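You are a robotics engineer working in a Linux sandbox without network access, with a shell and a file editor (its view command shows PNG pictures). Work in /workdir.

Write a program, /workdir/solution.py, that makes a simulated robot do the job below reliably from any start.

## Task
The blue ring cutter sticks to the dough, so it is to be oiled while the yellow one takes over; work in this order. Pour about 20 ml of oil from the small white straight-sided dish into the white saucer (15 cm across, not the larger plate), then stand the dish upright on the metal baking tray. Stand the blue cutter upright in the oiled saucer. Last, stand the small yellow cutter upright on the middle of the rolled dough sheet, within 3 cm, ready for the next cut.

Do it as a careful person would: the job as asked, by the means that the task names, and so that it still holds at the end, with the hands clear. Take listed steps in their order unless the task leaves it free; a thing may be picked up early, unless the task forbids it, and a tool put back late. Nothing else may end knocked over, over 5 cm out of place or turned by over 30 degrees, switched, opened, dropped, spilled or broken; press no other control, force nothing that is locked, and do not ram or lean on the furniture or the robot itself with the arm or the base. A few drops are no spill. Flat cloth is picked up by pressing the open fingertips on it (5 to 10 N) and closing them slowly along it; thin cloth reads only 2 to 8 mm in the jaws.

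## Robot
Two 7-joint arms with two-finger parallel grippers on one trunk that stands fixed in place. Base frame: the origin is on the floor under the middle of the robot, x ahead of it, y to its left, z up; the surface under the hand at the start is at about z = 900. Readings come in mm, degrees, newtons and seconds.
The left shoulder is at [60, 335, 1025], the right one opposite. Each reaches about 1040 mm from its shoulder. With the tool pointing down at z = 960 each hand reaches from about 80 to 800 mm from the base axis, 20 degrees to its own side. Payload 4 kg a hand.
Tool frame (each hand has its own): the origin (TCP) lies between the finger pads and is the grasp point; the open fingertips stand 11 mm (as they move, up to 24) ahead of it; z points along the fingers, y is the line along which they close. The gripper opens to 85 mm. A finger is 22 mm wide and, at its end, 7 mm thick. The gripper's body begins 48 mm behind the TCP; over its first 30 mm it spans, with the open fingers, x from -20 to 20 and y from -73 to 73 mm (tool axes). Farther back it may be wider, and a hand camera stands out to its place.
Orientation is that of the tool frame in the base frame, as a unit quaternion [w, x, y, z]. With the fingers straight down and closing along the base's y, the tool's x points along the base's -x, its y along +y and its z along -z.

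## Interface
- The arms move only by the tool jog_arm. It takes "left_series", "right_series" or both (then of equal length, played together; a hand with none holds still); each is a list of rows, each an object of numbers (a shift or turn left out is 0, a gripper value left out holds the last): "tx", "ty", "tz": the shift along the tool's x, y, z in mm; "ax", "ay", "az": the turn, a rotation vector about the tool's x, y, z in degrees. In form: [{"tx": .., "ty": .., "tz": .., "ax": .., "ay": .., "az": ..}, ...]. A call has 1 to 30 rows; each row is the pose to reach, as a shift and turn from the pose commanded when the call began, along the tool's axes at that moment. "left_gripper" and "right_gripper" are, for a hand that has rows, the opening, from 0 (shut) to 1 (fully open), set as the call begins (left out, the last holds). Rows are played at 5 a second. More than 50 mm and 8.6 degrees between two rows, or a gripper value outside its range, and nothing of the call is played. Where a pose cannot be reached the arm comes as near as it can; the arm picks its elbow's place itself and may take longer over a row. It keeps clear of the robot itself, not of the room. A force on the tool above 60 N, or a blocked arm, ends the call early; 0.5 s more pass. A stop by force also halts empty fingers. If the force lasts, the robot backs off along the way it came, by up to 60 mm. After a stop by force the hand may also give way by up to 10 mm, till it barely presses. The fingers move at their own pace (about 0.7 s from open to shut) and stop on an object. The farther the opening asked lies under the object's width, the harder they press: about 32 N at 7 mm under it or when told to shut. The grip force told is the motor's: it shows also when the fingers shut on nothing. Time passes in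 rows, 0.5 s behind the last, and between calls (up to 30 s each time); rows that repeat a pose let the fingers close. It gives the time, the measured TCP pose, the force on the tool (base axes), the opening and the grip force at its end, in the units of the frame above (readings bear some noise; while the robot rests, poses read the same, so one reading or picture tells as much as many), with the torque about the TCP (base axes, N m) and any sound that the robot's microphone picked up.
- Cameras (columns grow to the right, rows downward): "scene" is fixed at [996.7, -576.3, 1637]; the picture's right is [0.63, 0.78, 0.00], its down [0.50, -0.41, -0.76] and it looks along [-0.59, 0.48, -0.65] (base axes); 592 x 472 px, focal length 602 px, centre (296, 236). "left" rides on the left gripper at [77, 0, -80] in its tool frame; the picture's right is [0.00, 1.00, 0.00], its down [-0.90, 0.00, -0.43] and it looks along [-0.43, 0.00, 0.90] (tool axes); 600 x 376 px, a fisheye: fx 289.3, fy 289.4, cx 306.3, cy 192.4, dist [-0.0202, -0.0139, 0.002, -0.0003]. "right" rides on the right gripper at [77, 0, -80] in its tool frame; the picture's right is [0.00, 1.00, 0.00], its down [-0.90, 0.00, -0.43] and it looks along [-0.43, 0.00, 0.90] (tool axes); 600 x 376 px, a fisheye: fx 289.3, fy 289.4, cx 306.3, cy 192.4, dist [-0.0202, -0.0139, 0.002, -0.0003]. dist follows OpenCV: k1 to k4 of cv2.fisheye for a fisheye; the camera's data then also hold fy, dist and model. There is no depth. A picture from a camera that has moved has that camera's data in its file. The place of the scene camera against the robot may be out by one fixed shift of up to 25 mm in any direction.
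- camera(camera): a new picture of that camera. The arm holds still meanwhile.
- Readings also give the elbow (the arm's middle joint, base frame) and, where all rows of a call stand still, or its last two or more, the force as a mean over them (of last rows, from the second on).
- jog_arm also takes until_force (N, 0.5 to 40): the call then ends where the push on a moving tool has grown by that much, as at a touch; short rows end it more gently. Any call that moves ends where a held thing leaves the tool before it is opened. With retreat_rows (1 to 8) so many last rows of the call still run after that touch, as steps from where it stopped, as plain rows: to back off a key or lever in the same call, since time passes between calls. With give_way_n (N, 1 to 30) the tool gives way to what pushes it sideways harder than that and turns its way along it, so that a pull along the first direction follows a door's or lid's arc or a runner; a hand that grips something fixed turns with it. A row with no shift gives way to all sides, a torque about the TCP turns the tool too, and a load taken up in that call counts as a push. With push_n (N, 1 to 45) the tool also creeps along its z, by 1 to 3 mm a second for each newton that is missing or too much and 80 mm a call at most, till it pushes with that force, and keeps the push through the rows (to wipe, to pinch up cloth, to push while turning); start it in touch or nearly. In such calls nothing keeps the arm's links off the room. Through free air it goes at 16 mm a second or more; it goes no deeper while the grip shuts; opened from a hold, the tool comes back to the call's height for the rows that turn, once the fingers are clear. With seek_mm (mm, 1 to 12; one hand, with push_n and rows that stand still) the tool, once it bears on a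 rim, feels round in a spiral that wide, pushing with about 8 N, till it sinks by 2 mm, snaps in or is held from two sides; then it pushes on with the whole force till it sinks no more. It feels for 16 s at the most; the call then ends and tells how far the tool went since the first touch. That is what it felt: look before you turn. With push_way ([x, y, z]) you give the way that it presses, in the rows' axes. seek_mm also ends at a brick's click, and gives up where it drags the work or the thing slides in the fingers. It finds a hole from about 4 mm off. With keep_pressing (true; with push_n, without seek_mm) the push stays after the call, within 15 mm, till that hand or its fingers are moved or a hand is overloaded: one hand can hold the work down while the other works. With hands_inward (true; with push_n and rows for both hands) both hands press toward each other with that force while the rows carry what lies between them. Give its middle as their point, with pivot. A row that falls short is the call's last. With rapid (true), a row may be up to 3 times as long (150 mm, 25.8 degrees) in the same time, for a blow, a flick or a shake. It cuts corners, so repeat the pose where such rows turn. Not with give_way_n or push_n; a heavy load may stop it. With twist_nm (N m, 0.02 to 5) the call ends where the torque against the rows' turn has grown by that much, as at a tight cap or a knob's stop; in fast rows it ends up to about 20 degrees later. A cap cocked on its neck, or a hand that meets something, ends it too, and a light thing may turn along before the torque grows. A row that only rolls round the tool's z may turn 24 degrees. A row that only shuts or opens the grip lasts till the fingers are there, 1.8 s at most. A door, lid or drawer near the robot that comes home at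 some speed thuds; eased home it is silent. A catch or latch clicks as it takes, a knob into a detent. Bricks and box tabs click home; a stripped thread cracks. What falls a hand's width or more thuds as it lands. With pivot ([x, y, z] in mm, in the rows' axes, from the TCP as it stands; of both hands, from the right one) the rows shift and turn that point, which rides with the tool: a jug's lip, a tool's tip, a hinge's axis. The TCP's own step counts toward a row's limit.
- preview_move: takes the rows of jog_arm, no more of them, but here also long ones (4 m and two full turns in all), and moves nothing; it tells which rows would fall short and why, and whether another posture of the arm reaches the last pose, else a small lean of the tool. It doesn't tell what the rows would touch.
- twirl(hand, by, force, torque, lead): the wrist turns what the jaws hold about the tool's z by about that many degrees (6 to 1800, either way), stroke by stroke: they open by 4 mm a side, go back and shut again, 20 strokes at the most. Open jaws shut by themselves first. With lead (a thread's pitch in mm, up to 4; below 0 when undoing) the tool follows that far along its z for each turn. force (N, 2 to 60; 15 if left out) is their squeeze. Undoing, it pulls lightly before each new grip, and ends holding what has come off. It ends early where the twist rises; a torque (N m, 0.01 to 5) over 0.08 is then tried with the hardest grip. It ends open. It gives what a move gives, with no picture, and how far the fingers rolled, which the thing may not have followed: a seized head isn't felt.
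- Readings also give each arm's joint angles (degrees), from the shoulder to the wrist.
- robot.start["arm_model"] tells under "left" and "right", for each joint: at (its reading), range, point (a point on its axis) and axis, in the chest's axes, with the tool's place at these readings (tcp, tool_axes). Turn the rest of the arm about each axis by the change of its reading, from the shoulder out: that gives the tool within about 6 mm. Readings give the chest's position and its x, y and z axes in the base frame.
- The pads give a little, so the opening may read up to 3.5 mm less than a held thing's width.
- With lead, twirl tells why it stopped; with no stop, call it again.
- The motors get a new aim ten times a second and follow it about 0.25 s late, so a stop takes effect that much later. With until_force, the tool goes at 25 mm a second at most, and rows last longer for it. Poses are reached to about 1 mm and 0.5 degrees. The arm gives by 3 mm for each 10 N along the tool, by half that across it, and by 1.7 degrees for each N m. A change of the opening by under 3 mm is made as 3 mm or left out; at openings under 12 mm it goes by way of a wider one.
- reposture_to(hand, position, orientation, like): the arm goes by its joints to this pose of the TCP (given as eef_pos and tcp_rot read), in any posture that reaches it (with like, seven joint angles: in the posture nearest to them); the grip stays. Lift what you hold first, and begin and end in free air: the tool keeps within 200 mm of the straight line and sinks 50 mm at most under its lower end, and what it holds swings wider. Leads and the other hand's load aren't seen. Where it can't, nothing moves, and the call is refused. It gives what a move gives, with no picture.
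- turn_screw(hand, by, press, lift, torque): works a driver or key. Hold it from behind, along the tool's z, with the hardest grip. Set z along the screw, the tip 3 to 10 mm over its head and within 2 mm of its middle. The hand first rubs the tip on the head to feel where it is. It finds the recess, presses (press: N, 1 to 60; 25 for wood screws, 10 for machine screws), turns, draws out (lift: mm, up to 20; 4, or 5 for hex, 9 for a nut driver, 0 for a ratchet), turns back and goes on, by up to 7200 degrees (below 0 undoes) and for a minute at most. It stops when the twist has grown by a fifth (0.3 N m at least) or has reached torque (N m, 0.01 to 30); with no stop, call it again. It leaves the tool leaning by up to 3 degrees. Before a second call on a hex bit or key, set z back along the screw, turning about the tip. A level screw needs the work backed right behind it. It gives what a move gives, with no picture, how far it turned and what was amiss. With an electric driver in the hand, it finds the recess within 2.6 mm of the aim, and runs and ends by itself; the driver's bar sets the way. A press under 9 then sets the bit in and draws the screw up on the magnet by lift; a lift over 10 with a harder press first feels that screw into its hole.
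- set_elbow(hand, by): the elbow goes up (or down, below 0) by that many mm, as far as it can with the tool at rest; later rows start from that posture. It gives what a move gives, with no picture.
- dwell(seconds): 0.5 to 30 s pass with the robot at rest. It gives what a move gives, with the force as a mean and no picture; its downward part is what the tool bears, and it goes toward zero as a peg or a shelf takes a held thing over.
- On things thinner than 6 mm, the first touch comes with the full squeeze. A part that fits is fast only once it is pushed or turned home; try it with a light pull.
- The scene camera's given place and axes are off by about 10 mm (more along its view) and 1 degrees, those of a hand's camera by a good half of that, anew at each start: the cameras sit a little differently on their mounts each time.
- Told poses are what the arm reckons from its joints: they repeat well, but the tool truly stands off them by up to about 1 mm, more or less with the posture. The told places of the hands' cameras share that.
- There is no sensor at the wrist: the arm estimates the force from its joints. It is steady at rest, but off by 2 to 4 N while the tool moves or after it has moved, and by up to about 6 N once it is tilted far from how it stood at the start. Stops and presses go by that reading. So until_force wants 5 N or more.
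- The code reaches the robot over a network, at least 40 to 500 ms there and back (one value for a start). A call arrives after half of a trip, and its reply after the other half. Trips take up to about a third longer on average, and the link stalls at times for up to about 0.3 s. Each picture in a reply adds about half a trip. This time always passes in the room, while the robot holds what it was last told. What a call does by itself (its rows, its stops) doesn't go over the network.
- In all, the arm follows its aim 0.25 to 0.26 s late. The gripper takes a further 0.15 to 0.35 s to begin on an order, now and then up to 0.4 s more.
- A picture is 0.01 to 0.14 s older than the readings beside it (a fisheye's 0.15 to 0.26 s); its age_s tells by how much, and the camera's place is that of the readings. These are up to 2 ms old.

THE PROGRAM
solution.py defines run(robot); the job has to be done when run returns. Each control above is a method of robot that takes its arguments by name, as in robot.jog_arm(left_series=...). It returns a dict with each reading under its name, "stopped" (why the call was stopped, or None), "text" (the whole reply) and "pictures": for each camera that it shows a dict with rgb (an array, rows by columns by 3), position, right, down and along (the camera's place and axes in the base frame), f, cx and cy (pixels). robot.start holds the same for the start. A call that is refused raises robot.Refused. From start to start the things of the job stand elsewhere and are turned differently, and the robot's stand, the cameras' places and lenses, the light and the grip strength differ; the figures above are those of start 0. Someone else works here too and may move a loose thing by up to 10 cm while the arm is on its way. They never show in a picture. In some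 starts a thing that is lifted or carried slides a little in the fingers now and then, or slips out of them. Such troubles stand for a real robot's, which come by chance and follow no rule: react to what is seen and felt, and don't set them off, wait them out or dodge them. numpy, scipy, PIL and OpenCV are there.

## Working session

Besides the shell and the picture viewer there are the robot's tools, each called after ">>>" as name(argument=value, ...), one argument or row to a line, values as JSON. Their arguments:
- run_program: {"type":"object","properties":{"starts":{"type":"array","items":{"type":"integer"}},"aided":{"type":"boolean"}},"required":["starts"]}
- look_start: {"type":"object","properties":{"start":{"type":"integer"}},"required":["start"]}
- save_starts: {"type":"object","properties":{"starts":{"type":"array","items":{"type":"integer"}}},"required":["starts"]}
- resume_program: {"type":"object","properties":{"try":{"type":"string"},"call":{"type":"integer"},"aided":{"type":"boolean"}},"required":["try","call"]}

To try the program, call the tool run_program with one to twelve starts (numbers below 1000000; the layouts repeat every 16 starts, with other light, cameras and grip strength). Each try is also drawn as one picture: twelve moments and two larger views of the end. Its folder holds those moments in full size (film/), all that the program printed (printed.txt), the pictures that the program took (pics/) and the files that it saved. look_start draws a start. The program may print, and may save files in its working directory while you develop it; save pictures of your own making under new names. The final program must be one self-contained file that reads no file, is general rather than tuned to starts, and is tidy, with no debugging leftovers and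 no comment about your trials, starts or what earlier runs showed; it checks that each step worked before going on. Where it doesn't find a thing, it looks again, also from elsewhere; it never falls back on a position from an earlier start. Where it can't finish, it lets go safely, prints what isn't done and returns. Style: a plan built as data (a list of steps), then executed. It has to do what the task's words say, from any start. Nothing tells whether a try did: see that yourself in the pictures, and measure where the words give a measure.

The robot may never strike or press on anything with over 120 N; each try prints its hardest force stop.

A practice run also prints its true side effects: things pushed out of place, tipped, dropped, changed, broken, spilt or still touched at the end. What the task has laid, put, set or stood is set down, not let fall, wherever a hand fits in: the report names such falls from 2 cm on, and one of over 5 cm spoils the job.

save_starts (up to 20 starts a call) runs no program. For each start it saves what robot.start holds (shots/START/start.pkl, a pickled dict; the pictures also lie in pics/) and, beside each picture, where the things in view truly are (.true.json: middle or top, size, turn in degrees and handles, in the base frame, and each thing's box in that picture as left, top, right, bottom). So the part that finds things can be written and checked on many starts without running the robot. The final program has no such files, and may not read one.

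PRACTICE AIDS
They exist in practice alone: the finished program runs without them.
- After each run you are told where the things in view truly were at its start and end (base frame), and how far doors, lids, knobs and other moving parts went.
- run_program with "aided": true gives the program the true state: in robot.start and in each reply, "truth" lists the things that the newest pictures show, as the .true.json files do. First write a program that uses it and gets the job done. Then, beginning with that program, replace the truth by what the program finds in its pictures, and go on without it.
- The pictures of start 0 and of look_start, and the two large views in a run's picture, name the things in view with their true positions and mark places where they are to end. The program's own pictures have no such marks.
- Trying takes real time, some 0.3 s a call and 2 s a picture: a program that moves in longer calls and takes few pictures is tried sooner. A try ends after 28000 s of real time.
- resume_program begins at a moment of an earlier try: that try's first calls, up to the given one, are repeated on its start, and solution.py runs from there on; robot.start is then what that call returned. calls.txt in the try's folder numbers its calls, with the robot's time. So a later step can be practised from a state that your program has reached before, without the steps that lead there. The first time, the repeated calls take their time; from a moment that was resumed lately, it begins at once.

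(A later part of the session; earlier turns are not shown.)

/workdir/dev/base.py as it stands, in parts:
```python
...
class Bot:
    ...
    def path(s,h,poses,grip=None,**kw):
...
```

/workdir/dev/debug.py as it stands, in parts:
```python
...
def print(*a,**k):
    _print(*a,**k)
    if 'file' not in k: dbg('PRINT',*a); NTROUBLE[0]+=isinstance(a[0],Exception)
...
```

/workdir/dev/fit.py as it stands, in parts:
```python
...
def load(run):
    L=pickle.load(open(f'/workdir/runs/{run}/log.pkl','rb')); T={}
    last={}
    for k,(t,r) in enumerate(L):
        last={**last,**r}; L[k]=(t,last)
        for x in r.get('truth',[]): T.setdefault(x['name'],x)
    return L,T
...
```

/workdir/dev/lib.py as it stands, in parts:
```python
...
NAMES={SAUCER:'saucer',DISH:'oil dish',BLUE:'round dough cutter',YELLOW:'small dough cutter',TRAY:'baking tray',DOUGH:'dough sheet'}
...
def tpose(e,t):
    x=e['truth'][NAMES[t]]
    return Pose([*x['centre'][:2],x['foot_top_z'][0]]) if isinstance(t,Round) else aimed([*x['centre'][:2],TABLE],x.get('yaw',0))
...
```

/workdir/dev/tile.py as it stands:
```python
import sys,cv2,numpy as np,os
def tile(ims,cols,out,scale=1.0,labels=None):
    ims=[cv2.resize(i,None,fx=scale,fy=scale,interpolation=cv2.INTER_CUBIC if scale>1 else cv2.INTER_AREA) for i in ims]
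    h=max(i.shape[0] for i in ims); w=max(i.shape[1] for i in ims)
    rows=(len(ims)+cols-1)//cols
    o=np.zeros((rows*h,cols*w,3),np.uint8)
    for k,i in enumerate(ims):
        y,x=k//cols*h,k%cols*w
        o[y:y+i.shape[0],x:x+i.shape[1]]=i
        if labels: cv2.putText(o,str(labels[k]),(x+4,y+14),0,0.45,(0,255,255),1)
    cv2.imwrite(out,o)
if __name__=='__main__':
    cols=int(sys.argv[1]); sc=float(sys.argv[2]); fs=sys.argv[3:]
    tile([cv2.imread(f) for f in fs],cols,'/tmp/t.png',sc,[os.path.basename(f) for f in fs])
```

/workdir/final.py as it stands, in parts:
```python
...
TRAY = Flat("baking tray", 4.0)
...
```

```bash
cd /workdir && sed -n 341,700p src/d_job.py
```

```text
        for spot in map(self.footing, self.homes.values()):
            if any(apart(spot, p) < other.radius + thing.radius + 5
                   for other, p in self.neighbours(thing)):
                continue
            way = 0.02 * apart(spot, arm.pose.p)
            merit, pose = self.best_yaw(arm, thing, arm.grip, Pose(spot))
            options.append((merit > -5, merit - way, pose))
            for heading in range(0, 360, 20) if arm.pose.tilt > FALLEN else ():
                merit, pose = self.best_yaw(arm, thing, arm.grip, thing.lying(spot, heading))
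                righting = HOLDS[thing].grip(RIGHTING_LEAN)
                later = min(self.best_yaw(arm, thing, righting, p)[0] for p in (pose, Pose(spot)))
                options.append((False, min(merit, later) - way, pose))
        here = aimed(self.footing(arm.pose.p), arm.pose.yaw)
        return max(options, key=lambda option: option[:2])[2] if options else here

    # handling things

    def holder(self, thing):
        return next((arm for arm in self.arms if arm.load is thing), None)

    def approach(self, thing, base, pour):
        """Bring a hand over a thing. Gives the arm, its grip and the thing's pose to suit."""
        self.survey()
        if base is not SAUCER:
            self.inspect(base, self.choose(thing, base, pour)[0])
        for _ in range(5):
            fallen = thing is not DISH and self.known(thing).tilt > UPRIGHT
            if fallen:
                self.inspect(thing)
            arm, grip, yaw = self.choose(thing, base, pour)
            planned = self.resting(thing).at_yaw(yaw)
            self.ready(arm)
            arm.travel((planned @ grip).at_height(CLEAR + 5), HOLDS[thing].opening)
            if not fallen and self.sight(arm.look(), thing) is None:
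                self.search(thing)
                continue
            pose = self.resting(thing).at_yaw(yaw)
            distance, angle = planned.gap_to(pose)
            if distance < 25 and angle < UPRIGHT:
                return arm, grip, pose
        raise Trouble(f"the {thing.name} cannot be seen clearly")

    def take(self, thing, base, pour=False):
        """Pick a thing up, unless it is in hand, and give the arm that holds it."""
        if self.holder(thing):
            return self.holder(thing)
        hold = HOLDS[thing]
        arm, grip, pose = self.approach(thing, base, pour)
        arm.move((pose @ grip).at_height(arm.hand.p[2]), LOADED)
        for height in (30, 0):
            if arm.move((pose @ grip).raised(height), GENTLE, guard=9):
                raise Trouble(f"the fingers met something on their way to the {thing.name}")
            if pose.tilt < FALLEN:
                moved = self.sight(arm.look(), thing, 20)
                if moved is None or moved > 6:
                    raise Trouble(f"the {thing.name} is not between the fingers")
        arm.set_fingers(0)
        if abs(arm.opening - hold.width) > 5:
            arm.set_fingers(hold.opening)
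            raise Trouble(f"the fingers did not close on the {thing.name}")
        arm.load, arm.grip = thing, pose.inverse() @ arm.hand
        self.homes.setdefault(thing, pose.p)
        self.check_grip(arm)
        arm.move(aloft(thing, pose), GENTLE)
        self.check_grip(arm)
        if pose.tilt > FALLEN:
            raise Trouble(f"the {thing.name} has fallen over and is first stood up again")
        return arm

    def check_grip(self, arm):
        """Measure how the load sits in the fingers. Gives the picture."""
        view = arm.look()
        found = fit_held(view, arm.load, arm.hand, arm.grip)
        if found.support > 0.5:
            distance, angle = arm.pose.gap_to(found.pose)
            if distance > 2.5 or angle > 3 or arm.load is DISH:
                arm.grip = found.pose.inverse() @ arm.hand
        self.where[arm.load] = arm.pose
        return view

    def carry(self, arm, goal):
        """Carry the load to above a pose, low over the table and round the other things."""
        thing, goal = arm.load, aloft(arm.load, goal)
        obstacles = [(p, other.radius + thing.radius + 20) for other, p in self.neighbours(thing)]
        for via in detour(arm.pose.p, goal.p, obstacles):
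            passing = aloft(thing, Pose(via, arm.way(goal)(0.5).R))
            if arm.ease(passing @ arm.grip) > 5:
                arm.move(passing, LOADED)
        arm.move(goal, LOADED)

    def bring_over(self, arm, base, aim):
        """Carry the load to the pose that aim gives, again if its base is then seen elsewhere."""
        for _ in range(4):
            merit, goal = aim()
            if merit < -5:
                raise Trouble(f"the {base.name} is out of the {arm.side} arm's reach")
            self.carry(arm, goal)
            view = arm.past_load(self.check_grip(arm))
            if base is DOUGH:
                return goal
            moved = self.sight(view, base)
            if moved is None:
                self.survey()
            elif moved < 3 or base is TRAY and within_tray(self.where[TRAY], goal.p, 80):
                return goal
        raise Trouble(f"the {base.name} cannot be seen under the {arm.load.name}")

    def set_down(self, arm, stand):
        """Lower the load till it stands and let go. On dough it is not pressed at all."""
        level = stand.p[2]
        for height, pace, guard in ((14, GENTLE, 9), (5, (2.5, 2), 6), (-4, (1, 1), 5)):
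            if level == TABLE + DOUGH.top:
                fingertips = arm.grip.place(hand_points(round(arm.opening)))[:, 2].min()
                height = max(height, 2, 1.5 - fingertips)
            touched = arm.move(stand.at_height(level + height), pace, guard=guard)
            self.check_grip(arm)
            if touched:
                break
        if arm.pose.p[2] > level + 12:
            raise Trouble(f"the {arm.load.name} did not come down on its base")
        self.where[arm.load] = stand
        arm.let_go()

    def put_back(self, arm):
        """Set the load down safely, so that it can be taken anew."""
        if arm.load is DISH and arm.pose.tilt > 15:
            self.tilt_dish(arm, arm.pose.yaw, 0, 3)
        arm.move(arm.pose.raised(max(5, aloft(arm.load, arm.pose).p[2] - arm.pose.p[2])), GENTLE)
        refuge = self.refuge(arm)
        self.carry(arm, refuge)
        self.set_down(arm, refuge)

    def recover(self):
        """After trouble: empty the hands and get them clear."""
        for arm in self.arms:
            if arm.load:
                arm.read(self.robot.dwell(seconds=0.5))
                if arm.holds():
                    self.put_back(arm)
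                else:
                    self.where[arm.load] = Pose(self.footing(arm.pose.p))
                    arm.let_go()
            if arm.hand.p[2] < CLEAR - 5:
                arm.move(arm.hand.at_height(CLEAR + 5), LOADED)

    def withdraw(self):
        """Stand anything still held on what lies under it, and move both hands away."""
        for arm in self.arms:
            if arm.holds():
                self.set_down(arm, aimed(self.footing(arm.pose.p), arm.pose.yaw))
            arm.park()

    # pouring

    def tilt_dish(self, arm, yaw, tilt, rate, wait=0.0):
        """Turn the dish about its lip at so many degrees a row, then wait."""
        start = max(turn_vector(turn(z=-yaw) @ arm.pose.R)[0], 0)
        if tilt > start and np.linalg.norm(arm.grip.p - HOLDS[DISH].contact) > 10:
            raise Trouble("the dish has slid too far in the fingers to be tilted")
        tilts = np.linspace(start, tilt, int(abs(tilt - start) / rate) + 2)
        first, *poses = [pouring(self.where[SAUCER].p, yaw, a) for a in tilts]
        if max(arm.pose.gap_to(first)) > 2.5:
            arm.move(first, GENTLE)
        for k in range(0, len(poses), 28):
            arm.follow(poses[k:k + 28])
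        if wait:
            self.robot.dwell(seconds=wait)

    def oil_in_dish(self, arm, yaw):
        """Gauge the oil at several tilts short of pouring."""
        readings = []
        for tilt in range(22, 58, 7):
            if readings and oil_kept(tilt) < 1.2 * np.median(readings):
                break
            self.tilt_dish(arm, yaw, tilt, 2.5, 1.0)
            readings += filter(None, [gauge_oil(self.check_grip(arm), arm.pose)])
        if not readings:
            raise Trouble("the oil in the dish cannot be seen")
        return float(np.median(readings))

    def oil_in_saucer(self, arm):
        """Gauge the pool once it has come to rest. None if it does not show."""
        last = None
        for _ in range(4):
            pool = gauge_pool(arm.past_load(self.check_grip(arm)), self.where[SAUCER].p)
            if pool and last and abs(pool - last) < 0.8:
                return pool
            last = pool
            self.robot.dwell(seconds=1.5)
        return None

    # the plan's actions and their checks

    def look_round(self):
        """Find the things, and measure the cameras against the saucer."""
        for arm in self.arms:
            arm.park()
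        self.survey(self.first_view, self.scene())
        self.ready(self.choose(DISH, TRAY, pour=True)[0])
        self.align_scene_camera()

    def pour(self, amount):
        """Pour in helpings, each sized by what the pool in the saucer still lacks."""
        arm = self.take(DISH, TRAY, pour=True)

        def aim():
            for ease, yaw in self.pouring_yaws(arm, arm.grip)[:8]:
                if arm.reaches(self.pouring_way(yaw)):
                    return ease, pouring(self.where[SAUCER].p, yaw, 0)
            raise Trouble(f"the {arm.side} arm cannot tilt the dish over the saucer")

        yaw = self.bring_over(arm, SAUCER, aim).yaw
        in_dish = self.oil_in_dish(arm, yaw)
        if self.oil_at_first is None:
            self.oil_at_first = in_dish
        else:
            self.oil_poured = self.oil_in_saucer(arm) or max(self.oil_at_first - in_dish, 0)
        for _ in range(4):
            lacking = amount - self.oil_poured
            if lacking < 1 or in_dish <= oil_kept(STEEPEST):
                break
            rest = max(in_dish - min(lacking, 0.75 * amount), oil_kept(STEEPEST))
            tilt = brentq(lambda a: oil_kept(a) - rest, 1, 90)
            onset = brentq(lambda a: oil_kept(a) - in_dish, 1, 90)
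            moved = self.sight(arm.past_load(self.check_grip(arm)), SAUCER)
            if moved is None or moved > 12:
                raise Trouble("the saucer is no longer under the dish")
            self.tilt_dish(arm, yaw, onset - 4, 2.5)
            self.tilt_dish(arm, yaw, tilt, 0.8, 3.0)
            self.tilt_dish(arm, yaw, min(tilt - 12, 46), 2.5, 1.5)
            self.oil_poured = self.oil_in_saucer(arm) or self.oil_poured + in_dish - rest
            in_dish = rest
        self.tilt_dish(arm, yaw, 0, 3)

    def poured(self, amount):
        """Whether enough oil was gauged in the saucer."""
        print(f"the saucer holds {self.oil_poured:.1f} ml of oil")
        return self.oil_poured > 0.85 * amount

    def stand(self, thing, base):
        """Take a thing and stand it on its base."""
        arm = self.take(thing, base)
        goal = self.bring_over(arm, base, lambda: self.berth(arm, thing, arm.grip, base))
        self.set_down(arm, goal)

    def is_placed(self, thing, base):
        """Whether a thing was last seen upright in its place."""
        pose, below = self.known(thing), self.known(base)
        if base is TRAY:
            return pose.tilt <= UPRIGHT and within_tray(below, pose.p, thing.radius + 15)
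        return pose.tilt <= UPRIGHT and apart(pose.p, below.p) < (15 if base is DOUGH else 8)

    def stands(self, thing, base):
        """Look from above whether a thing stands upright in its place."""
        spot = self.known(thing).p
        arm = min(self.arms, key=lambda arm: (arm.mount is None, apart(arm.hand.p, spot)))
        if self.sight(self.inspect(base, arm), thing, 60) is None:
            self.inspect(thing, arm)
        pose = self.where[thing]
        print(f"the {thing.name} stands {apart(pose.p, self.where[base].p):.0f} mm from the"
              f" {base.name}'s middle, tilted by {pose.tilt:.0f} degrees")
        return self.is_placed(thing, base)

    def look_over(self, *placings):
        """With the hands away, see that nothing has been moved since; put it right if it has."""
        self.withdraw()
        self.survey()
        for thing, base in placings:
            if not self.is_placed(thing, base) and not self.stands(thing, base):
                self.stand(thing, base)
                if not self.stands(thing, base):
                    raise Trouble(f"the {thing.name} is not in its place")


@dataclass(frozen=True)
class Step:
    """An action of the job and the check that must pass after it; both get the arguments."""
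    text: str
    action: callable
    check: callable = None
    arguments: tuple = ()


PLAN = [
    Step("find the things", Job.look_round),
    Step("pour 20 ml of oil into the saucer", Job.pour, Job.poured, (20.0,)),
    Step("stand the dish on the baking tray", Job.stand, Job.stands, (DISH, TRAY)),
    Step("stand the blue cutter in the saucer", Job.stand, Job.stands, (BLUE, SAUCER)),
    Step("stand the yellow cutter on the dough's middle", Job.stand, Job.stands, (YELLOW, DOUGH)),
    Step("see that all stands in its place", Job.look_over,
         arguments=((DISH, TRAY), (BLUE, SAUCER), (YELLOW, DOUGH))),
]
ATTEMPTS = 7


def attempt(robot, action, *arguments):
    """Run an action; on trouble say what it was and give None."""
    try:
        result = action(*arguments)
        return True if result is None else result
    except (Trouble, robot.Refused) as trouble:
        print(trouble)
        return None


def perform(job, step):
    """Do a step till its check passes. False if it never does."""
    for _ in range(ATTEMPTS):
        if attempt(job.robot, step.action, job, *step.arguments) and (
                step.check is None or attempt(job.robot, step.check, job, *step.arguments)):
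            return True
        attempt(job.robot, job.recover)
    return False


def run(robot):
    job = Job(robot)
    remaining = list(PLAN)
    while remaining and perform(job, remaining[0]):
        remaining.pop(0)
    attempt(robot, job.withdraw)
    for step in remaining:
        print("not done:", step.text)
```

>>> run_program(
  starts=[1011,44,102,118,158,162,164,21],
  aided=true,
)

```text
start 1011: the program ran to its end; ended at 284 s after 136 calls; force stops 0; side effects: none; picture: runs/030_start1011/film.png
truly, at the start (base frame, mm): oil dish middle [589.0, -107.0, 923.0], turned 160.0 degrees; saucer middle [434.0, -464.0, 910.0], turned 126.0 degrees; baking tray middle [505.0, 170.0, 909.0], turned -90.0 degrees; round dough cutter middle [752.0, -232.0, 925.0], turned -83.0 degrees; small dough cutter middle [585.0, -491.0, 917.0], turned 105.0 degrees; dough sheet middle [839.0, -266.0, 904.0]
truly, at the end (base frame, mm): oil dish middle [506.0, 168.0, 927.0], turned -124.0 degrees; saucer middle [434.0, -464.0, 910.0], turned 126.0 degrees; baking tray middle [505.0, 170.0, 909.0], turned -90.0 degrees; round dough cutter middle [435.0, -463.0, 923.0], turned -69.0 degrees; small dough cutter middle [844.0, -263.0, 925.0], turned 88.0 degrees; dough sheet middle [839.0, -266.0, 904.0]
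truly, parts that move: top left chest drawer slides from 0 (shut) to 475 (open) mm: 0 at the start, 0 to 0 on the way, 0 at the end; right table cupboard door turns from 0 (shut) to 108 (open) degrees: 0 at the start, 0 to 0 on the way, 0 at the end
the saucer holds 21.4 ml of oil
the oil dish stands 1 mm from the baking tray's middle, tilted by 1 degrees
the blue cutter stands 2 mm from the saucer's middle, tilted by 0 degrees
the yellow cutter is not between the fingers
the yellow cutter stands 5 mm from the dough sheet's middle, tilted by 2 degrees
the blue cutter stands 2 mm from the saucer's middle, tilted by 1 degrees

start 44: the program ran to its end; ended at 274 s after 137 calls; force stops 0; side effects: none; picture: runs/030_start44/film.png
truly, at the start (base frame, mm): oil dish middle [540.0, 56.0, 923.0], turned 165.0 degrees; saucer middle [434.0, -100.0, 910.0], turned -98.0 degrees; baking tray middle [505.0, 320.0, 909.0], turned -90.0 degrees; round dough cutter middle [752.0, -82.0, 925.0], turned -83.0 degrees; small dough cutter middle [613.0, -125.0, 917.0], turned 86.0 degrees; dough sheet middle [839.0, -116.0, 904.0]
truly, at the end (base frame, mm): oil dish middle [467.0, 227.0, 927.0], turned -109.0 degrees; saucer middle [434.0, -100.0, 910.0], turned -98.0 degrees; baking tray middle [505.0, 320.0, 909.0], turned -90.0 degrees; round dough cutter middle [435.0, -97.0, 923.0], turned -111.0 degrees; small dough cutter middle [841.0, -111.0, 925.0], turned 121.0 degrees; dough sheet middle [839.0, -116.0, 904.0]; large dough cutter middle [710.0, -700.0, 917.0], turned -40.0 degrees
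truly, parts that move: left table cupboard door turns from 0 (shut) to 108 (open) degrees: 0 at the start, 0 to 0 on the way, 0 at the end; top left chest drawer slides from 0 (shut) to 475 (open) mm: 0 at the start, 0 to 0 on the way, 0 at the end
the saucer holds 21.0 ml of oil
the oil dish stands 109 mm from the baking tray's middle, tilted by 2 degrees
the blue cutter stands 3 mm from the saucer's middle, tilted by 1 degrees
the yellow cutter stands 2 mm from the dough sheet's middle, tilted by 1 degrees

start 102: the program ran to its end; ended at 275 s after 128 calls; force stops 0; side effects: none; picture: runs/030_start102/film.png
truly, at the start (base frame, mm): oil dish middle [518.0, 61.0, 923.0], turned -83.0 degrees; saucer middle [481.0, -93.0, 910.0], turned -89.0 degrees; baking tray middle [455.0, 320.0, 909.0], turned -90.0 degrees; round dough cutter middle [702.0, -82.0, 925.0], turned -83.0 degrees; small dough cutter middle [331.0, -379.0, 917.0], turned 13.0 degrees; dough sheet middle [789.0, -116.0, 904.0]
truly, at the end (base frame, mm): oil dish middle [400.0, 270.0, 927.0], turned 12.0 degrees; saucer middle [479.0, -90.0, 910.0], turned -89.0 degrees; baking tray middle [455.0, 320.0, 909.0], turned -90.0 degrees; round dough cutter middle [479.0, -88.0, 923.0], turned -75.0 degrees; small dough cutter middle [792.0, -112.0, 925.0], turned -79.0 degrees; dough sheet middle [789.0, -116.0, 904.0]; large dough cutter middle [660.0, -700.0, 917.0], turned -40.0 degrees; top left chest drawer middle [548.0, 575.0, 780.0], slid to 0.0 (shut 0.0, open 475.0)
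truly, parts that move: top left chest drawer slides from 0 (shut) to 475 (open) mm: 0 at the start, 0 to 0 on the way, 0 at the end; right table cupboard door turns from 0 (shut) to 108 (open) degrees: 0 at the start, 0 to 0 on the way, 0 at the end
the saucer holds 19.9 ml of oil
the oil dish stands 58 mm from the baking tray's middle, tilted by 1 degrees
the blue cutter stands 2 mm from the saucer's middle, tilted by 1 degrees
the yellow cutter stands 2 mm from the dough sheet's middle, tilted by 0 degrees

start 118: the program ran to its end; ended at 316 s after 142 calls; force stops 0; side effects: none; picture: runs/030_start118/film.png
truly, at the start (base frame, mm): oil dish middle [518.0, 61.0, 923.0], turned -83.0 degrees; saucer middle [481.0, -93.0, 910.0], turned -89.0 degrees; baking tray middle [455.0, 320.0, 909.0], turned -90.0 degrees; round dough cutter middle [702.0, -82.0, 925.0], turned -83.0 degrees; small dough cutter middle [331.0, -379.0, 917.0], turned 13.0 degrees; dough sheet middle [789.0, -116.0, 904.0]; dough scrap middle [652.0, -195.0, 904.0]; dough round middle [674.0, -154.0, 906.0]; dough round middle [684.0, -214.0, 905.0]
truly, at the end (base frame, mm): oil dish middle [396.0, 228.0, 927.0], turned -33.0 degrees; saucer middle [481.0, -93.0, 910.0], turned -89.0 degrees; baking tray middle [455.0, 320.0, 909.0], turned -90.0 degrees; round dough cutter middle [480.0, -92.0, 923.0], turned -77.0 degrees; small dough cutter middle [792.0, -112.0, 925.0], turned -80.0 degrees; dough sheet middle [789.0, -116.0, 904.0]; large dough cutter middle [660.0, -700.0, 917.0], turned -40.0 degrees
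truly, parts that move: top left chest drawer slides from 0 (shut) to 475 (open) mm: 0 at the start, 0 to 0 on the way, 0 at the end; right table cupboard door turns from 0 (shut) to 108 (open) degrees: 0 at the start, 0 to 0 on the way, 0 at the end
the saucer holds 19.2 ml of oil
the oil dish stands 107 mm from the baking tray's middle, tilted by 1 degrees
the blue cutter stands 1 mm from the saucer's middle, tilted by 1 degrees
the yellow cutter stands 2 mm from the dough sheet's middle, tilted by 1 degrees

start 158: the program ran to its end; ended at 352 s after 163 calls; force stops 0; side effects: none; picture: runs/030_start158/film.png
truly, at the start (base frame, mm): oil dish middle [432.0, -46.0, 923.0], turned 74.0 degrees; saucer middle [527.0, -247.0, 910.0], turned 90.0 degrees; baking tray middle [505.0, 220.0, 909.0], turned -90.0 degrees; round dough cutter middle [752.0, -182.0, 925.0], turned -83.0 degrees; small dough cutter middle [422.0, -505.0, 917.0], turned -114.0 degrees; dough sheet middle [839.0, -216.0, 904.0]
truly, at the end (base frame, mm): oil dish middle [450.0, 173.0, 927.0], turned 103.0 degrees; saucer middle [527.0, -247.0, 910.0], turned 90.0 degrees; baking tray middle [505.0, 220.0, 909.0], turned -90.0 degrees; round dough cutter middle [527.0, -246.0, 923.0], turned -56.0 degrees; small dough cutter middle [840.0, -214.0, 925.0], turned -168.0 degrees; dough sheet middle [839.0, -216.0, 904.0]
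truly, parts that move: left table cupboard door turns from 0 (shut) to 108 (open) degrees: 0 at the start, 0 to 0 on the way, 0 at the end; top left chest drawer slides from 0 (shut) to 475 (open) mm: 0 at the start, 0 to 0 on the way, 0 at the end; right table cupboard door turns from 0 (shut) to 108 (open) degrees: 0 at the start, 0 to 0 on the way, 0 at the end
the saucer holds 19.9 ml of oil
the oil dish stands 70 mm from the baking tray's middle, tilted by 1 degrees
the blue cutter stands 2 mm from the saucer's middle, tilted by 1 degrees
the yellow cutter is not between the fingers
the yellow cutter stands 4 mm from the dough sheet's middle, tilted by 0 degrees
the yellow cutter stands 0 mm from the dough sheet's middle, tilted by 1 degrees

start 162: the program ran to its end; ended at 193 s after 67 calls; force stops 0; side effects: none; picture: runs/030_start162/film.png
truly, at the start (base frame, mm): oil dish middle [290.0, 58.0, 923.0], turned -171.0 degrees; saucer middle [360.0, -148.0, 910.0], turned 177.0 degrees; baking tray middle [316.0, 360.0, 909.0], turned -89.0 degrees; round dough cutter middle [602.0, -82.0, 925.0], turned -83.0 degrees; small dough cutter middle [308.0, -438.0, 917.0], turned -128.0 degrees; dough sheet middle [689.0, -116.0, 904.0]; dough scrap middle [552.0, -195.0, 904.0]; dough round middle [584.0, -214.0, 905.0]; dough round middle [574.0, -154.0, 906.0]; rolling pin middle [730.0, 340.0, 928.0], turned 2.0 degrees; silicone baking mat middle [750.0, -100.0, 900.0], its own corners [[499.0, 250.0, 900.0], [498.0, -450.0, 900.0], [1001.0, -450.0, 900.0], [1002.0, 250.0, 900.0]], 99% lying open
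truly, at the end (base frame, mm): oil dish middle [290.0, 58.0, 923.0], turned -171.0 degrees; saucer middle [360.0, -148.0, 910.0], turned 177.0 degrees; baking tray middle [316.0, 360.0, 909.0], turned -89.0 degrees; round dough cutter middle [602.0, -82.0, 925.0], turned -83.0 degrees; small dough cutter middle [308.0, -438.0, 917.0], turned -128.0 degrees; dough sheet middle [689.0, -116.0, 904.0]; top left chest drawer middle [448.0, 575.0, 780.0], slid to 0.0 (shut 0.0, open 475.0)
truly, parts that move: top left chest drawer slides from 0 (shut) to 475 (open) mm: 0 at the start, 0 to 0 on the way, 0 at the end
it found no way there; nothing moved
it found no way there; nothing moved
it found no way there; nothing moved
it found no way there; nothing moved
it found no way there; nothing moved
it found no way there; nothing moved
it found no way there; nothing moved
ABORTED (practice limit)

start 164: the program ran to its end; ended at 296 s after 130 calls; force stops 0; side effects: none; picture: runs/030_start164/film.png
truly, at the start (base frame, mm): oil dish middle [473.0, 51.0, 923.0], turned -97.0 degrees; saucer middle [365.0, -129.0, 910.0], turned -13.0 degrees; baking tray middle [376.0, 351.0, 909.0], turned 97.0 degrees; round dough cutter middle [652.0, -82.0, 925.0], turned -83.0 degrees; small dough cutter middle [473.0, -395.0, 917.0], turned 26.0 degrees; dough sheet middle [739.0, -116.0, 904.0]; dough round middle [624.0, -154.0, 906.0]; dough scrap middle [602.0, -195.0, 904.0]; rolling pin middle [780.0, 340.0, 928.0], turned 2.0 degrees
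truly, at the end (base frame, mm): oil dish middle [350.0, 258.0, 927.0], turned -36.0 degrees; saucer middle [365.0, -129.0, 910.0], turned -13.0 degrees; baking tray middle [376.0, 351.0, 909.0], turned 97.0 degrees; round dough cutter middle [363.0, -127.0, 923.0], turned -144.0 degrees; small dough cutter middle [744.0, -112.0, 925.0], turned -7.0 degrees; dough sheet middle [739.0, -116.0, 904.0]; large dough cutter middle [610.0, -700.0, 917.0], turned -40.0 degrees
the saucer holds 19.6 ml of oil
the oil dish stands 93 mm from the baking tray's middle, tilted by 0 degrees
the blue cutter stands 2 mm from the saucer's middle, tilted by 2 degrees
the yellow cutter stands 1 mm from the dough sheet's middle, tilted by 1 degrees

start 21: the program ran to its end; ended at 355 s after 150 calls; force stops 0; side effects: none; picture: runs/030_start21/film.png
truly, at the start (base frame, mm): oil dish middle [420.0, 0.0, 923.0], turned -90.0 degrees; saucer middle [421.0, -134.0, 910.0], turned 90.0 degrees; baking tray middle [405.0, 270.0, 909.0], turned -90.0 degrees; round dough cutter middle [652.0, -132.0, 925.0], turned -83.0 degrees; small dough cutter middle [457.0, -393.0, 917.0], turned -97.0 degrees; dough sheet middle [739.0, -166.0, 904.0]; dough scrap middle [602.0, -245.0, 904.0]
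truly, at the end (base frame, mm): oil dish middle [368.0, 220.0, 927.0], turned -57.0 degrees; saucer middle [421.0, -134.0, 910.0], turned 90.0 degrees; baking tray middle [405.0, 270.0, 909.0], turned -90.0 degrees; round dough cutter middle [420.0, -134.0, 923.0], turned -71.0 degrees; small dough cutter middle [742.0, -164.0, 925.0], turned -36.0 degrees; dough sheet middle [739.0, -166.0, 904.0]; large dough cutter middle [610.0, -750.0, 917.0], turned -40.0 degrees; top left chest drawer middle [498.0, 525.0, 780.0], slid to 0.0 (shut 0.0, open 475.0)
truly, parts that move: top left chest drawer slides from 0 (shut) to 475 (open) mm: 0 at the start, 0 to 0 on the way, 0 at the end; left table cupboard door turns from 0 (shut) to 108 (open) degrees: 0 at the start, 0 to 0 on the way, 0 at the end; right table cupboard door turns from 0 (shut) to 108 (open) degrees: 0 at the start, 0 to 0 on the way, 0 at the end
the saucer holds 19.9 ml of oil
the oil dish stands 58 mm from the baking tray's middle, tilted by 1 degrees
the blue cutter stands 1 mm from the saucer's middle, tilted by 1 degrees
the yellow cutter slipped in the fingers
the yellow cutter stands 2 mm from the dough sheet's middle, tilted by 0 degrees
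```

```bash
cd /workdir && cat runs/030_start162/debug.txt | cut -c1-220 | head -80; cat runs/030_start162/calls.txt | cut -c1-260 | head -80
```

```text
  19.3 p0 UNTWIST right [-38.  16.   1.  72.  -0.  92.  91.]
  21.3 p1 choose oil dish right lean -0 yaw-b 0
  30.0 p2 find saucer hand [ 365. -145.  901.] sup 1.00 seen 1.00 err [5.5 3.3 0.5] tilt 0.0/0
  46.7 p6 calib sup 1.00 [-3.89 -1.75  0.34 -0.42 -0.29  0.06] err [ 0.8  0.8 -0. ] tilt 0.0/0
  52.4 p8 choose oil dish right lean -0 yaw-b 0
  67.7 p8 PRINT it found no way there; nothing moved
  67.7 p9 choose oil dish right lean -0 yaw-b 0
  76.4 p9 UNTWIST right [92. 16. -4. 72.  1. 92. 70.]
  79.0 p10 find baking tray hand [-190.  145.  900.] sup 0.53 seen 0.91 err [-506. -215.]
  89.9 p10 PRINT it found no way there; nothing moved
  89.9 p11 choose oil dish right lean -0 yaw-b 0
 100.1 p11    ELBOW {'hand': 'right', 'by': 275.17420205354006} [ 56.  24. -22.  81. -27.  77.  93.] [ 157. -196. 1412.] clock: 100.1 left_eef_pos: [400.1, 600.4, 1189.7] left_tcp_rot: [0.001, 0.899, -0.438, 0.0] left_ft
 100.1 p12 find baking tray hand [-180.  155.  900.] sup 0.54 seen 0.89 err [-496. -205.]
 110.3 p12 PRINT it found no way there; nothing moved
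 110.3 p13 choose oil dish right lean -0 yaw-b 0
 120.5 p13    ELBOW {'hand': 'right', 'by': 274.76167313964356} [ 54.  25. -27.  80. -25.  76.  90.] [ 168. -194. 1408.] clock: 120.5 left_eef_pos: [400.1, 600.4, 1189.7] left_tcp_rot: [0.001, 0.899, -0.438, 0.0] left_ft
 120.5 p14 find baking tray hand [-180.  160.  900.] sup 0.54 seen 0.89 err [-496. -200.]
 130.6 p14 PRINT it found no way there; nothing moved
 130.6 p15 choose oil dish right lean -0 yaw-b 0
 141.2 p15    ELBOW {'hand': 'right', 'by': 270.7965839411852} [ 55.  24. -25.  80. -26.  76.  91.] [ 164. -193. 1409.] clock: 141.2 left_eef_pos: [400.1, 600.4, 1189.7] left_tcp_rot: [0.001, 0.899, -0.438, 0.0] left_ft_
 141.2 p16 find baking tray hand [-180.  160.  900.] sup 0.53 seen 0.90 err [-496. -200.]
 151.4 p16 PRINT it found no way there; nothing moved
 151.4 p17 choose oil dish right lean -0 yaw-b 0
 161.8 p17    ELBOW {'hand': 'right', 'by': 277.7100130327344} [ 53.  24. -27.  80. -25.  76.  91.] [ 167. -196. 1409.] clock: 161.8 left_eef_pos: [400.1, 600.4, 1189.7] left_tcp_rot: [0.001, 0.899, -0.438, 0.0] left_ft_
 161.8 p18 find baking tray hand [-180.  155.  900.] sup 0.54 seen 0.89 err [-496. -205.]
 171.9 p18 PRINT it found no way there; nothing moved
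 171.9 p19 choose oil dish right lean -0 yaw-b 0
 182.3 p19    ELBOW {'hand': 'right', 'by': 272.87207788765454} [ 54.  25. -26.  79. -25.  76.  90.] [ 168. -193. 1408.] clock: 182.3 left_eef_pos: [400.1, 600.4, 1189.7] left_tcp_rot: [0.001, 0.899, -0.438, 0.0] left_ft
 182.3 p20 find baking tray hand [-180.  160.  900.] sup 0.53 seen 0.90 err [-496. -200.]
 192.3 p20 PRINT it found no way there; nothing moved
 192.3 p20 real 324 s
1 5.2 s jog_arm
2 10.5 s jog_arm
3 12.5 s jog_arm
4 19.3 s reposture_to
5 21.3 s jog_arm
6 21.4 s camera
7 30.0 s jog_arm
8 30.1 s camera
9 34.1 s jog_arm
10 34.2 s camera
11 37.9 s jog_arm
12 38.0 s camera
13 42.2 s jog_arm
14 42.4 s camera
15 46.7 s jog_arm
16 46.8 s camera
17 52.4 s jog_arm
18 52.6 s camera
19 57.5 s camera
20 64.7 s jog_arm
21 66.9 s jog_arm
22 67.7 s jog_arm
23 68.0 s camera
24 70.5 s jog_arm
25 71.4 s jog_arm
26 76.4 s reposture_to
27 79.0 s jog_arm
28 79.1 s camera
29 87.0 s jog_arm
30 89.9 s jog_arm
31 90.2 s camera
32 95.5 s jog_arm
33 100.1 s set_elbow
34 100.2 s camera
35 108.3 s jog_arm
36 110.3 s jog_arm
37 110.6 s camera
38 116.1 s jog_arm
39 120.5 s set_elbow
40 120.6 s camera
41 128.5 s jog_arm
42 130.6 s jog_arm
43 130.8 s camera
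44 136.7 s jog_arm
45 141.2 s set_elbow
46 141.3 s camera
47 149.3 s jog_arm
48 151.4 s jog_arm
49 151.7 s camera
50 157.4 s jog_arm
51 161.8 s set_elbow
52 161.9 s camera
53 170.1 s jog_arm
54 171.9 s jog_arm
55 172.2 s camera
56 177.9 s jog_arm
57 182.3 s set_elbow
58 182.4 s camera
59 190.3 s jog_arm
60 192.3 s jog_arm
```

View /workdir/runs/030_start162/film.png

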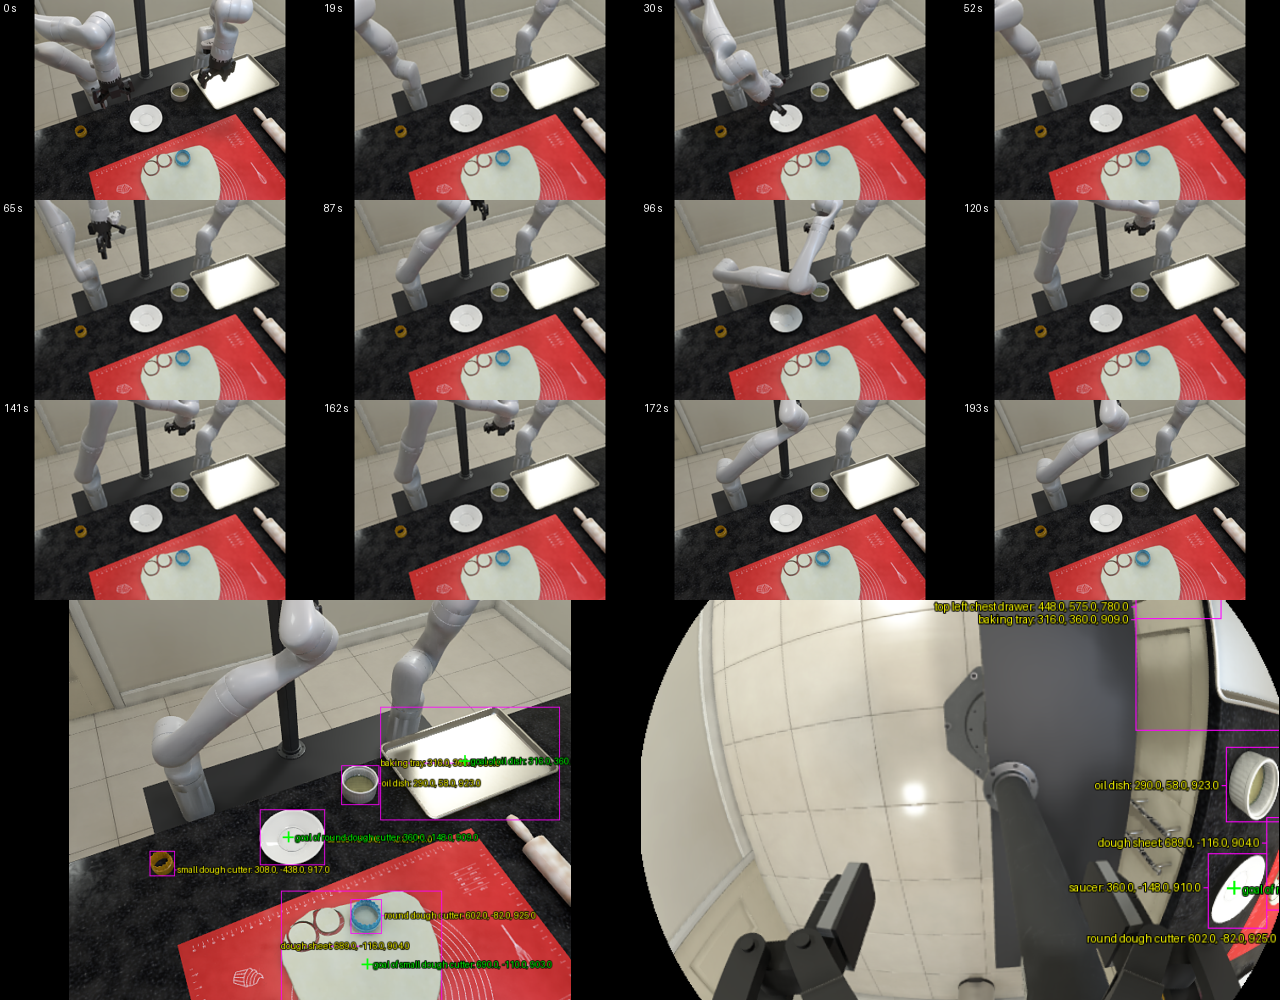

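```bash
cd /workdir && cat dev/t_find.py; echo ------; cat dev/t_plan.py; echo ------; cat dev/lib.py; echo -----; cat dev/replay.py; ls shots | wc -l; ls runs | wc -l; ls dev
```

```text
# regression: every round thing that lies in a hand picture, searched from a guess 20 mm off; and searched where it is not
import sys,time; sys.path.insert(0,'/workdir/dev')
from lib import *
job=Job.__new__(Job); res={}; neg=0
for run in sys.argv[1:]:
    L=log(run)
    for n,e in L.items():
        if not e['arm'] or e['arm']['mount'] is None: continue
        st=e['stack']
        if 'check_grip' in st: continue
        job.where={t:tpose(e,t) for t in (SAUCER,TRAY,DOUGH) if NAMES[t] in e['truth']}
        v=view(e)
        for t in (SAUCER,DISH,BLUE,YELLOW):
            if NAMES[t] not in e['truth']: continue
            x=e['truth'][NAMES[t]]; c=np.array(x['centre'],float); p=Pose(c-t.middle)
            rim=v.sample(v.rgb,p.place(circles([(t.radius,t.height)],36)))
            if apart(v.pose.p,c)>420 and 'face' in st and t is not SAUCER:
                f=job.find(v,t,np.r_[v.pose.p[:2],TABLE],300); neg+=1
                if f and apart(f.pose.p,c)>40: print(run,n,t.name,'FALSE',np.round(f.pose.p),round(f.support,2),round(f.seen,2),round(f.pose.tilt),flush=True)
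            if np.isfinite(rim[...,0]).mean()<0.7 or apart(v.pose.p,p.p)>200: continue
            f=job.find(v,t,p.p+[14,14,0],130)
            d=None if f is None else f.pose.place(t.middle)-c
            res.setdefault(t.name,[]).append(99 if f is None else np.hypot(*d[:2]))
            if f is None or np.hypot(*d[:2])>6 or abs(f.pose.tilt-x['tilt'])>4.5: print(run,n,t.name,st[-2:],x['tilt'],'NONE' if f is None else (np.round(d,1).tolist(),round(float(f.support),2),round(f.pose.tilt,1)),flush=True)
for k,a in res.items(): print(k,len(a),'missed',sum(x==99 for x in a),'median',np.round(np.median(a),1),'p90',np.round(np.percentile(a,90),1))
print('negatives',neg)
------
import sys,json; sys.path.insert(0,'/workdir/dev')
from lib import *
def truth(s):
    T={}
    for x in json.load(open(f'/workdir/shots/{s%16}/pics/000_scene.true.json'))['things']: T.setdefault(x['name'],x)
    return {t:tpose({'truth':T},t) for t in NAMES}
E={}
for s in map(int,sys.argv[1:]):
    class R: start=pickle.load(open(f'/workdir/shots/{s}/start.pkl','rb'))
    job=Job(R()); W=truth(s); notes=[]
    def search(t): notes.append('search '+t.name[:6]); job.where[t]=W[t]
    job.search=search
    def errs(tag):
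        for t,p in job.where.items():
            d=apart(p.p,W[t].p); E.setdefault((tag,t.name),[]).append(d)
            if d>(75 if t is DOUGH else 55): notes.append('%s %s off %.0f'%(tag,t.name[:6],d))
    def ch(*a):
        try: return job.choose(*a)
        except Trouble as e: notes.append('INFEASIBLE '+a[0].name); return job.choose(*a)
    job.survey(job.first_view); errs('rough'); a0=ch(DISH,TRAY,True)[0]; a0.mount=np.zeros(6)
    v=job.first_view; S=W[SAUCER].p; job.where[SAUCER]=W[SAUCER]; f=job.find(v,SAUCER,S,130,(30,30,30,0,0))
    if f: job.scene_mount=np.r_[(S-f.pose.p)@v.pose.R,0,0,0]; job.where={SAUCER:W[SAUCER]}
    else: notes.append('no align')
    job.survey(v); errs('fine')
    for t,b,p in ((DISH,TRAY,True),(BLUE,SAUCER,False),(YELLOW,DOUGH,False)):
        a,g,y=ch(t,b,p); job.where[t]=Pose(job.footing(job.where[b].p))
    if notes: print(s,notes,flush=True)
for k,a in E.items(): print(k,len(a),np.percentile(a,[50,90,100]).round())
------
import pickle,sys,glob,os
sys.path.insert(0,'/workdir/dev')
from tile import tile
exec(''.join(open(f'/workdir/src/{n}.py').read() for n in ('a_base','b_vision','c_arm','d_job')))
NAMES={SAUCER:'saucer',DISH:'oil dish',BLUE:'round dough cutter',YELLOW:'small dough cutter',TRAY:'baking tray',DOUGH:'dough sheet'}
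BY={t.name:t for t in NAMES}
def log(run):
    L=pickle.load(open(f'/workdir/runs/{run}/log.pkl','rb'))
    for e in L: e['pic']['rgb']=cv2.imdecode(e['pic']['rgb'],1)
    return {e['n']:e for e in L}
def view(e,mount=None,hide=True):
    v=View(e['pic']); a=e['arm']
    if a is None and e.get('bodies'): v=v.hiding(*e['bodies'])
    if a is None: return v if e.get('scene_mount') is None else v.remounted(e['scene_mount'])
    m=a['mount'] if mount is None else mount
    if m is not None: v=v.remounted(m)
    return v.hiding(*map(Pose(*a['hand']).place,gripper_bodies(a['opening']))) if hide else v
def held(e): return Pose(*e['arm']['hand'])@Pose(*e['arm']['grip']).inverse()
def tpose(e,t):
    x=e['truth'][NAMES[t]]
    return Pose([*x['centre'][:2],x['foot_top_z'][0]]) if isinstance(t,Round) else aimed([*x['centre'][:2],TABLE],x.get('yaw',0))
def draw(e,v=None):
    im=e['pic']['rgb'][...,::-1].copy(); v=v or view(e); m=~np.isfinite(v.rgb[...,0])
    cv2.drawContours(im,cv2.findContours(m.astype(np.uint8),cv2.RETR_LIST,cv2.CHAIN_APPROX_NONE)[0],-1,(255,0,255),1); return im
def dots(im,v,pts,c=(0,255,0)):
    for q in v.project(np.reshape(pts,(-1,3))): cv2.circle(im,tuple(np.clip(q,-9999,9999).round().astype(int).tolist()),0,c,-1)
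    return im
if __name__=='__main__':
    run,cols,sc=sys.argv[1],int(sys.argv[2]),float(sys.argv[3]); L=log(run); ns=[]
    for a in sys.argv[4:]: ns+=list(range(int(a.split('-')[0]),int(a.split('-')[-1])+1))
    tile([draw(L[n]) for n in ns],cols,'/tmp/t.png',sc,[f"{n} {' '.join(L[n]['stack'][-4:])}" for n in ns])
-----
import sys,json; sys.path.insert(0,'/workdir/dev')
from lib import *
def pic(run,name):
    p=json.load(open(f'/workdir/runs/{run}/pics/{name}.json')); p['rgb']=cv2.imread(f'/workdir/runs/{run}/pics/{name}.png')[...,::-1]; return p
if __name__=='__main__':
    class R: start=pickle.load(open('/workdir/shots/1011/start.pkl','rb'))
    job=Job(R()); run='022_start1011'; v=View(pic(run,'025_scene'))
    S=np.array([434,-464,900.]); f=job.find(v,SAUCER,S,130,(30,30,30,0,0)); print(f.pose.p)
    job.scene_mount=np.r_[(S-f.pose.p)@v.pose.R,0,0,0]; job.where={SAUCER:Pose(S)}; job.survey(job.first_view,v)
    print({t.name:p.p.round() for t,p in job.where.items()}); print(job.resting(BLUE).p)
    del job.where[DISH]
    for lean in HOLDS[BLUE].leans:
        g=HOLDS[BLUE].grip(lean); a=job.arms[1]; print(lean,job.best_yaw(a,BLUE,g,job.resting(BLUE))[0],job.berth(a,BLUE,g,SAUCER)[0])
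138
114
D_007_start5.pkl
D_007_start7.pkl
F5.pkl
F_007_start5.pkl
F_007_start7.pkl
base.py
brief.sh
cam.py
cam_007_start5.pkl
cam_007_start7.pkl
cav.py
debug.py
e1.py
e2.py
e3.py
e4.py
e5.py
e6.py
exp_lay.py
exp_prev.py
exp_spill.py
exp_yellow.py
fit.py
inhand.py
lev.py
lib.py
plot.py
prof.py
replay.py
shapes.pkl
shapes.py
show.py
sub.py
t_choice.py
t_cutter.py
t_dough.py
t_feas.py
t_find.py
t_held.py
t_hide.py
t_lying.py
t_mount.py
t_oil.py
t_plan.py
t_puddle.py
t_scene.py
t_slides.py
t_tray.py
t_views.py
tile.py
tilt.py
vols.py
```

```bash
cd /workdir && cat dev/t_tray.py; cat > dev/t_tray2.py <<'EOF'
import sys,json; sys.path.insert(0,'/workdir/dev')
from lib import *
def truth(s):
    T={}
    for x in json.load(open(f'/workdir/shots/{s%16}/pics/000_scene.true.json'))['things']: T.setdefault(x['name'],x)
    return {t:tpose({'truth':T},t) for t in NAMES}
if __name__=='__main__':
    for s in range(16):
        W=truth(s); print(s,{t.name[:6]:W[t].p[:2].round().tolist() for t in W},round(W[TRAY].yaw))
EOF
python3 dev/t_tray2.py; ls runs/030_start162 runs/030_start162/pics | head -40
```

```text
import sys,pickle,json,time
exec(open('/workdir/src/a_base.py').read()+open('/workdir/src/b_vision.py').read())
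from tile import tile
ims=[]
for s in map(int,sys.argv[1:]):
    st=pickle.load(open(f'/workdir/shots/{s}/start.pkl','rb')); T={}
    for x in json.load(open(f'/workdir/shots/{s}/pics/000_scene.true.json'))['things']: T.setdefault(x['name'],x)
    v=View(st['pictures']['scene']); c=np.array(T['baking tray']['centre'])
    g=level_grid(c,300,918,1.3); im=np.nan_to_num(v.sample(v.rgb,g)).astype(np.uint8)[...,::-1].copy()
    f=find_tray(v,*WORKSPACE); sc,p=f.support,f.pose
    q=p.place([[195,135,0],[-195,135,0],[-195,-135,0],[195,-135,0]]); cv2.polylines(im,[((q[:,:2]-g[0,0,:2])/1.3)[:,::-1].astype(np.int32)],True,(0,255,0))
    ims.append(im)
tile(ims,4,'/tmp/t.png')
0 {'saucer': [459.0, -92.0], 'oil di': [386.0, 60.0], 'blue c': [702.0, -82.0], 'yellow': [382.0, -464.0], 'baking': [455.0, 320.0], 'dough ': [789.0, -116.0]} -90
1 {'saucer': [527.0, -96.0], 'oil di': [451.0, 51.0], 'blue c': [752.0, -82.0], 'yellow': [588.0, -433.0], 'baking': [505.0, 320.0], 'dough ': [839.0, -116.0]} -90
2 {'saucer': [360.0, -148.0], 'oil di': [290.0, 58.0], 'blue c': [602.0, -82.0], 'yellow': [308.0, -438.0], 'baking': [316.0, 360.0], 'dough ': [689.0, -116.0]} -89
3 {'saucer': [434.0, -464.0], 'oil di': [589.0, -107.0], 'blue c': [752.0, -232.0], 'yellow': [585.0, -491.0], 'baking': [505.0, 170.0], 'dough ': [839.0, -266.0]} -90
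4 {'saucer': [365.0, -129.0], 'oil di': [473.0, 51.0], 'blue c': [652.0, -82.0], 'yellow': [473.0, -395.0], 'baking': [376.0, 351.0], 'dough ': [739.0, -116.0]} 97
5 {'saucer': [421.0, -134.0], 'oil di': [420.0, 0.0], 'blue c': [652.0, -132.0], 'yellow': [457.0, -393.0], 'baking': [405.0, 270.0], 'dough ': [739.0, -166.0]} -90
6 {'saucer': [481.0, -93.0], 'oil di': [518.0, 61.0], 'blue c': [702.0, -82.0], 'yellow': [331.0, -379.0], 'baking': [455.0, 320.0], 'dough ': [789.0, -116.0]} -90
7 {'saucer': [457.0, -142.0], 'oil di': [459.0, 12.0], 'blue c': [652.0, -132.0], 'yellow': [473.0, -291.0], 'baking': [405.0, 270.0], 'dough ': [739.0, -166.0]} -90
8 {'saucer': [431.0, -249.0], 'oil di': [480.0, -23.0], 'blue c': [702.0, -182.0], 'yellow': [497.0, -608.0], 'baking': [411.0, 271.0], 'dough ': [789.0, -216.0]} 89
9 {'saucer': [443.0, -124.0], 'oil di': [582.0, 86.0], 'blue c': [752.0, -32.0], 'yellow': [602.0, -417.0], 'baking': [505.0, 370.0], 'dough ': [839.0, -66.0]} -90
10 {'saucer': [330.0, -272.0], 'oil di': [337.0, 34.0], 'blue c': [652.0, -82.0], 'yellow': [465.0, -286.0], 'baking': [405.0, 320.0], 'dough ': [739.0, -116.0]} -90
11 {'saucer': [500.0, -110.0], 'oil di': [550.0, 27.0], 'blue c': [752.0, -82.0], 'yellow': [442.0, -233.0], 'baking': [505.0, 320.0], 'dough ': [839.0, -116.0]} -90
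12 {'saucer': [434.0, -100.0], 'oil di': [540.0, 56.0], 'blue c': [752.0, -82.0], 'yellow': [613.0, -125.0], 'baking': [505.0, 320.0], 'dough ': [839.0, -116.0]} -90
13 {'saucer': [571.0, -238.0], 'oil di': [406.0, -94.0], 'blue c': [752.0, -182.0], 'yellow': [405.0, -277.0], 'baking': [489.0, 266.0], 'dough ': [839.0, -216.0]} 93
14 {'saucer': [527.0, -247.0], 'oil di': [432.0, -46.0], 'blue c': [752.0, -182.0], 'yellow': [422.0, -505.0], 'baking': [505.0, 220.0], 'dough ': [839.0, -216.0]} -90
15 {'saucer': [491.0, -185.0], 'oil di': [448.0, -47.0], 'blue c': [702.0, -182.0], 'yellow': [378.0, -462.0], 'baking': [455.0, 220.0], 'dough ': [789.0, -216.0]} -90
runs/030_start162:
calls.txt
debug.txt
film
film.png
log.pkl
pics
printed.txt
solution.py

runs/030_start162/pics:
000_left.json
000_left.png
000_right.json
000_right.png
000_scene.json
000_scene.png
009_scene.json
009_scene.png
012_right.json
012_right.png
014_right.json
014_right.png
017_right.json
017_right.png
019_right.json
019_right.png
022_right.json
022_right.png
025_scene.json
025_scene.png
026_scene.json
026_scene.png
032_scene.json
032_scene.png
038_right.json
038_right.png
043_scene.json
043_scene.png
047_right.json
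```

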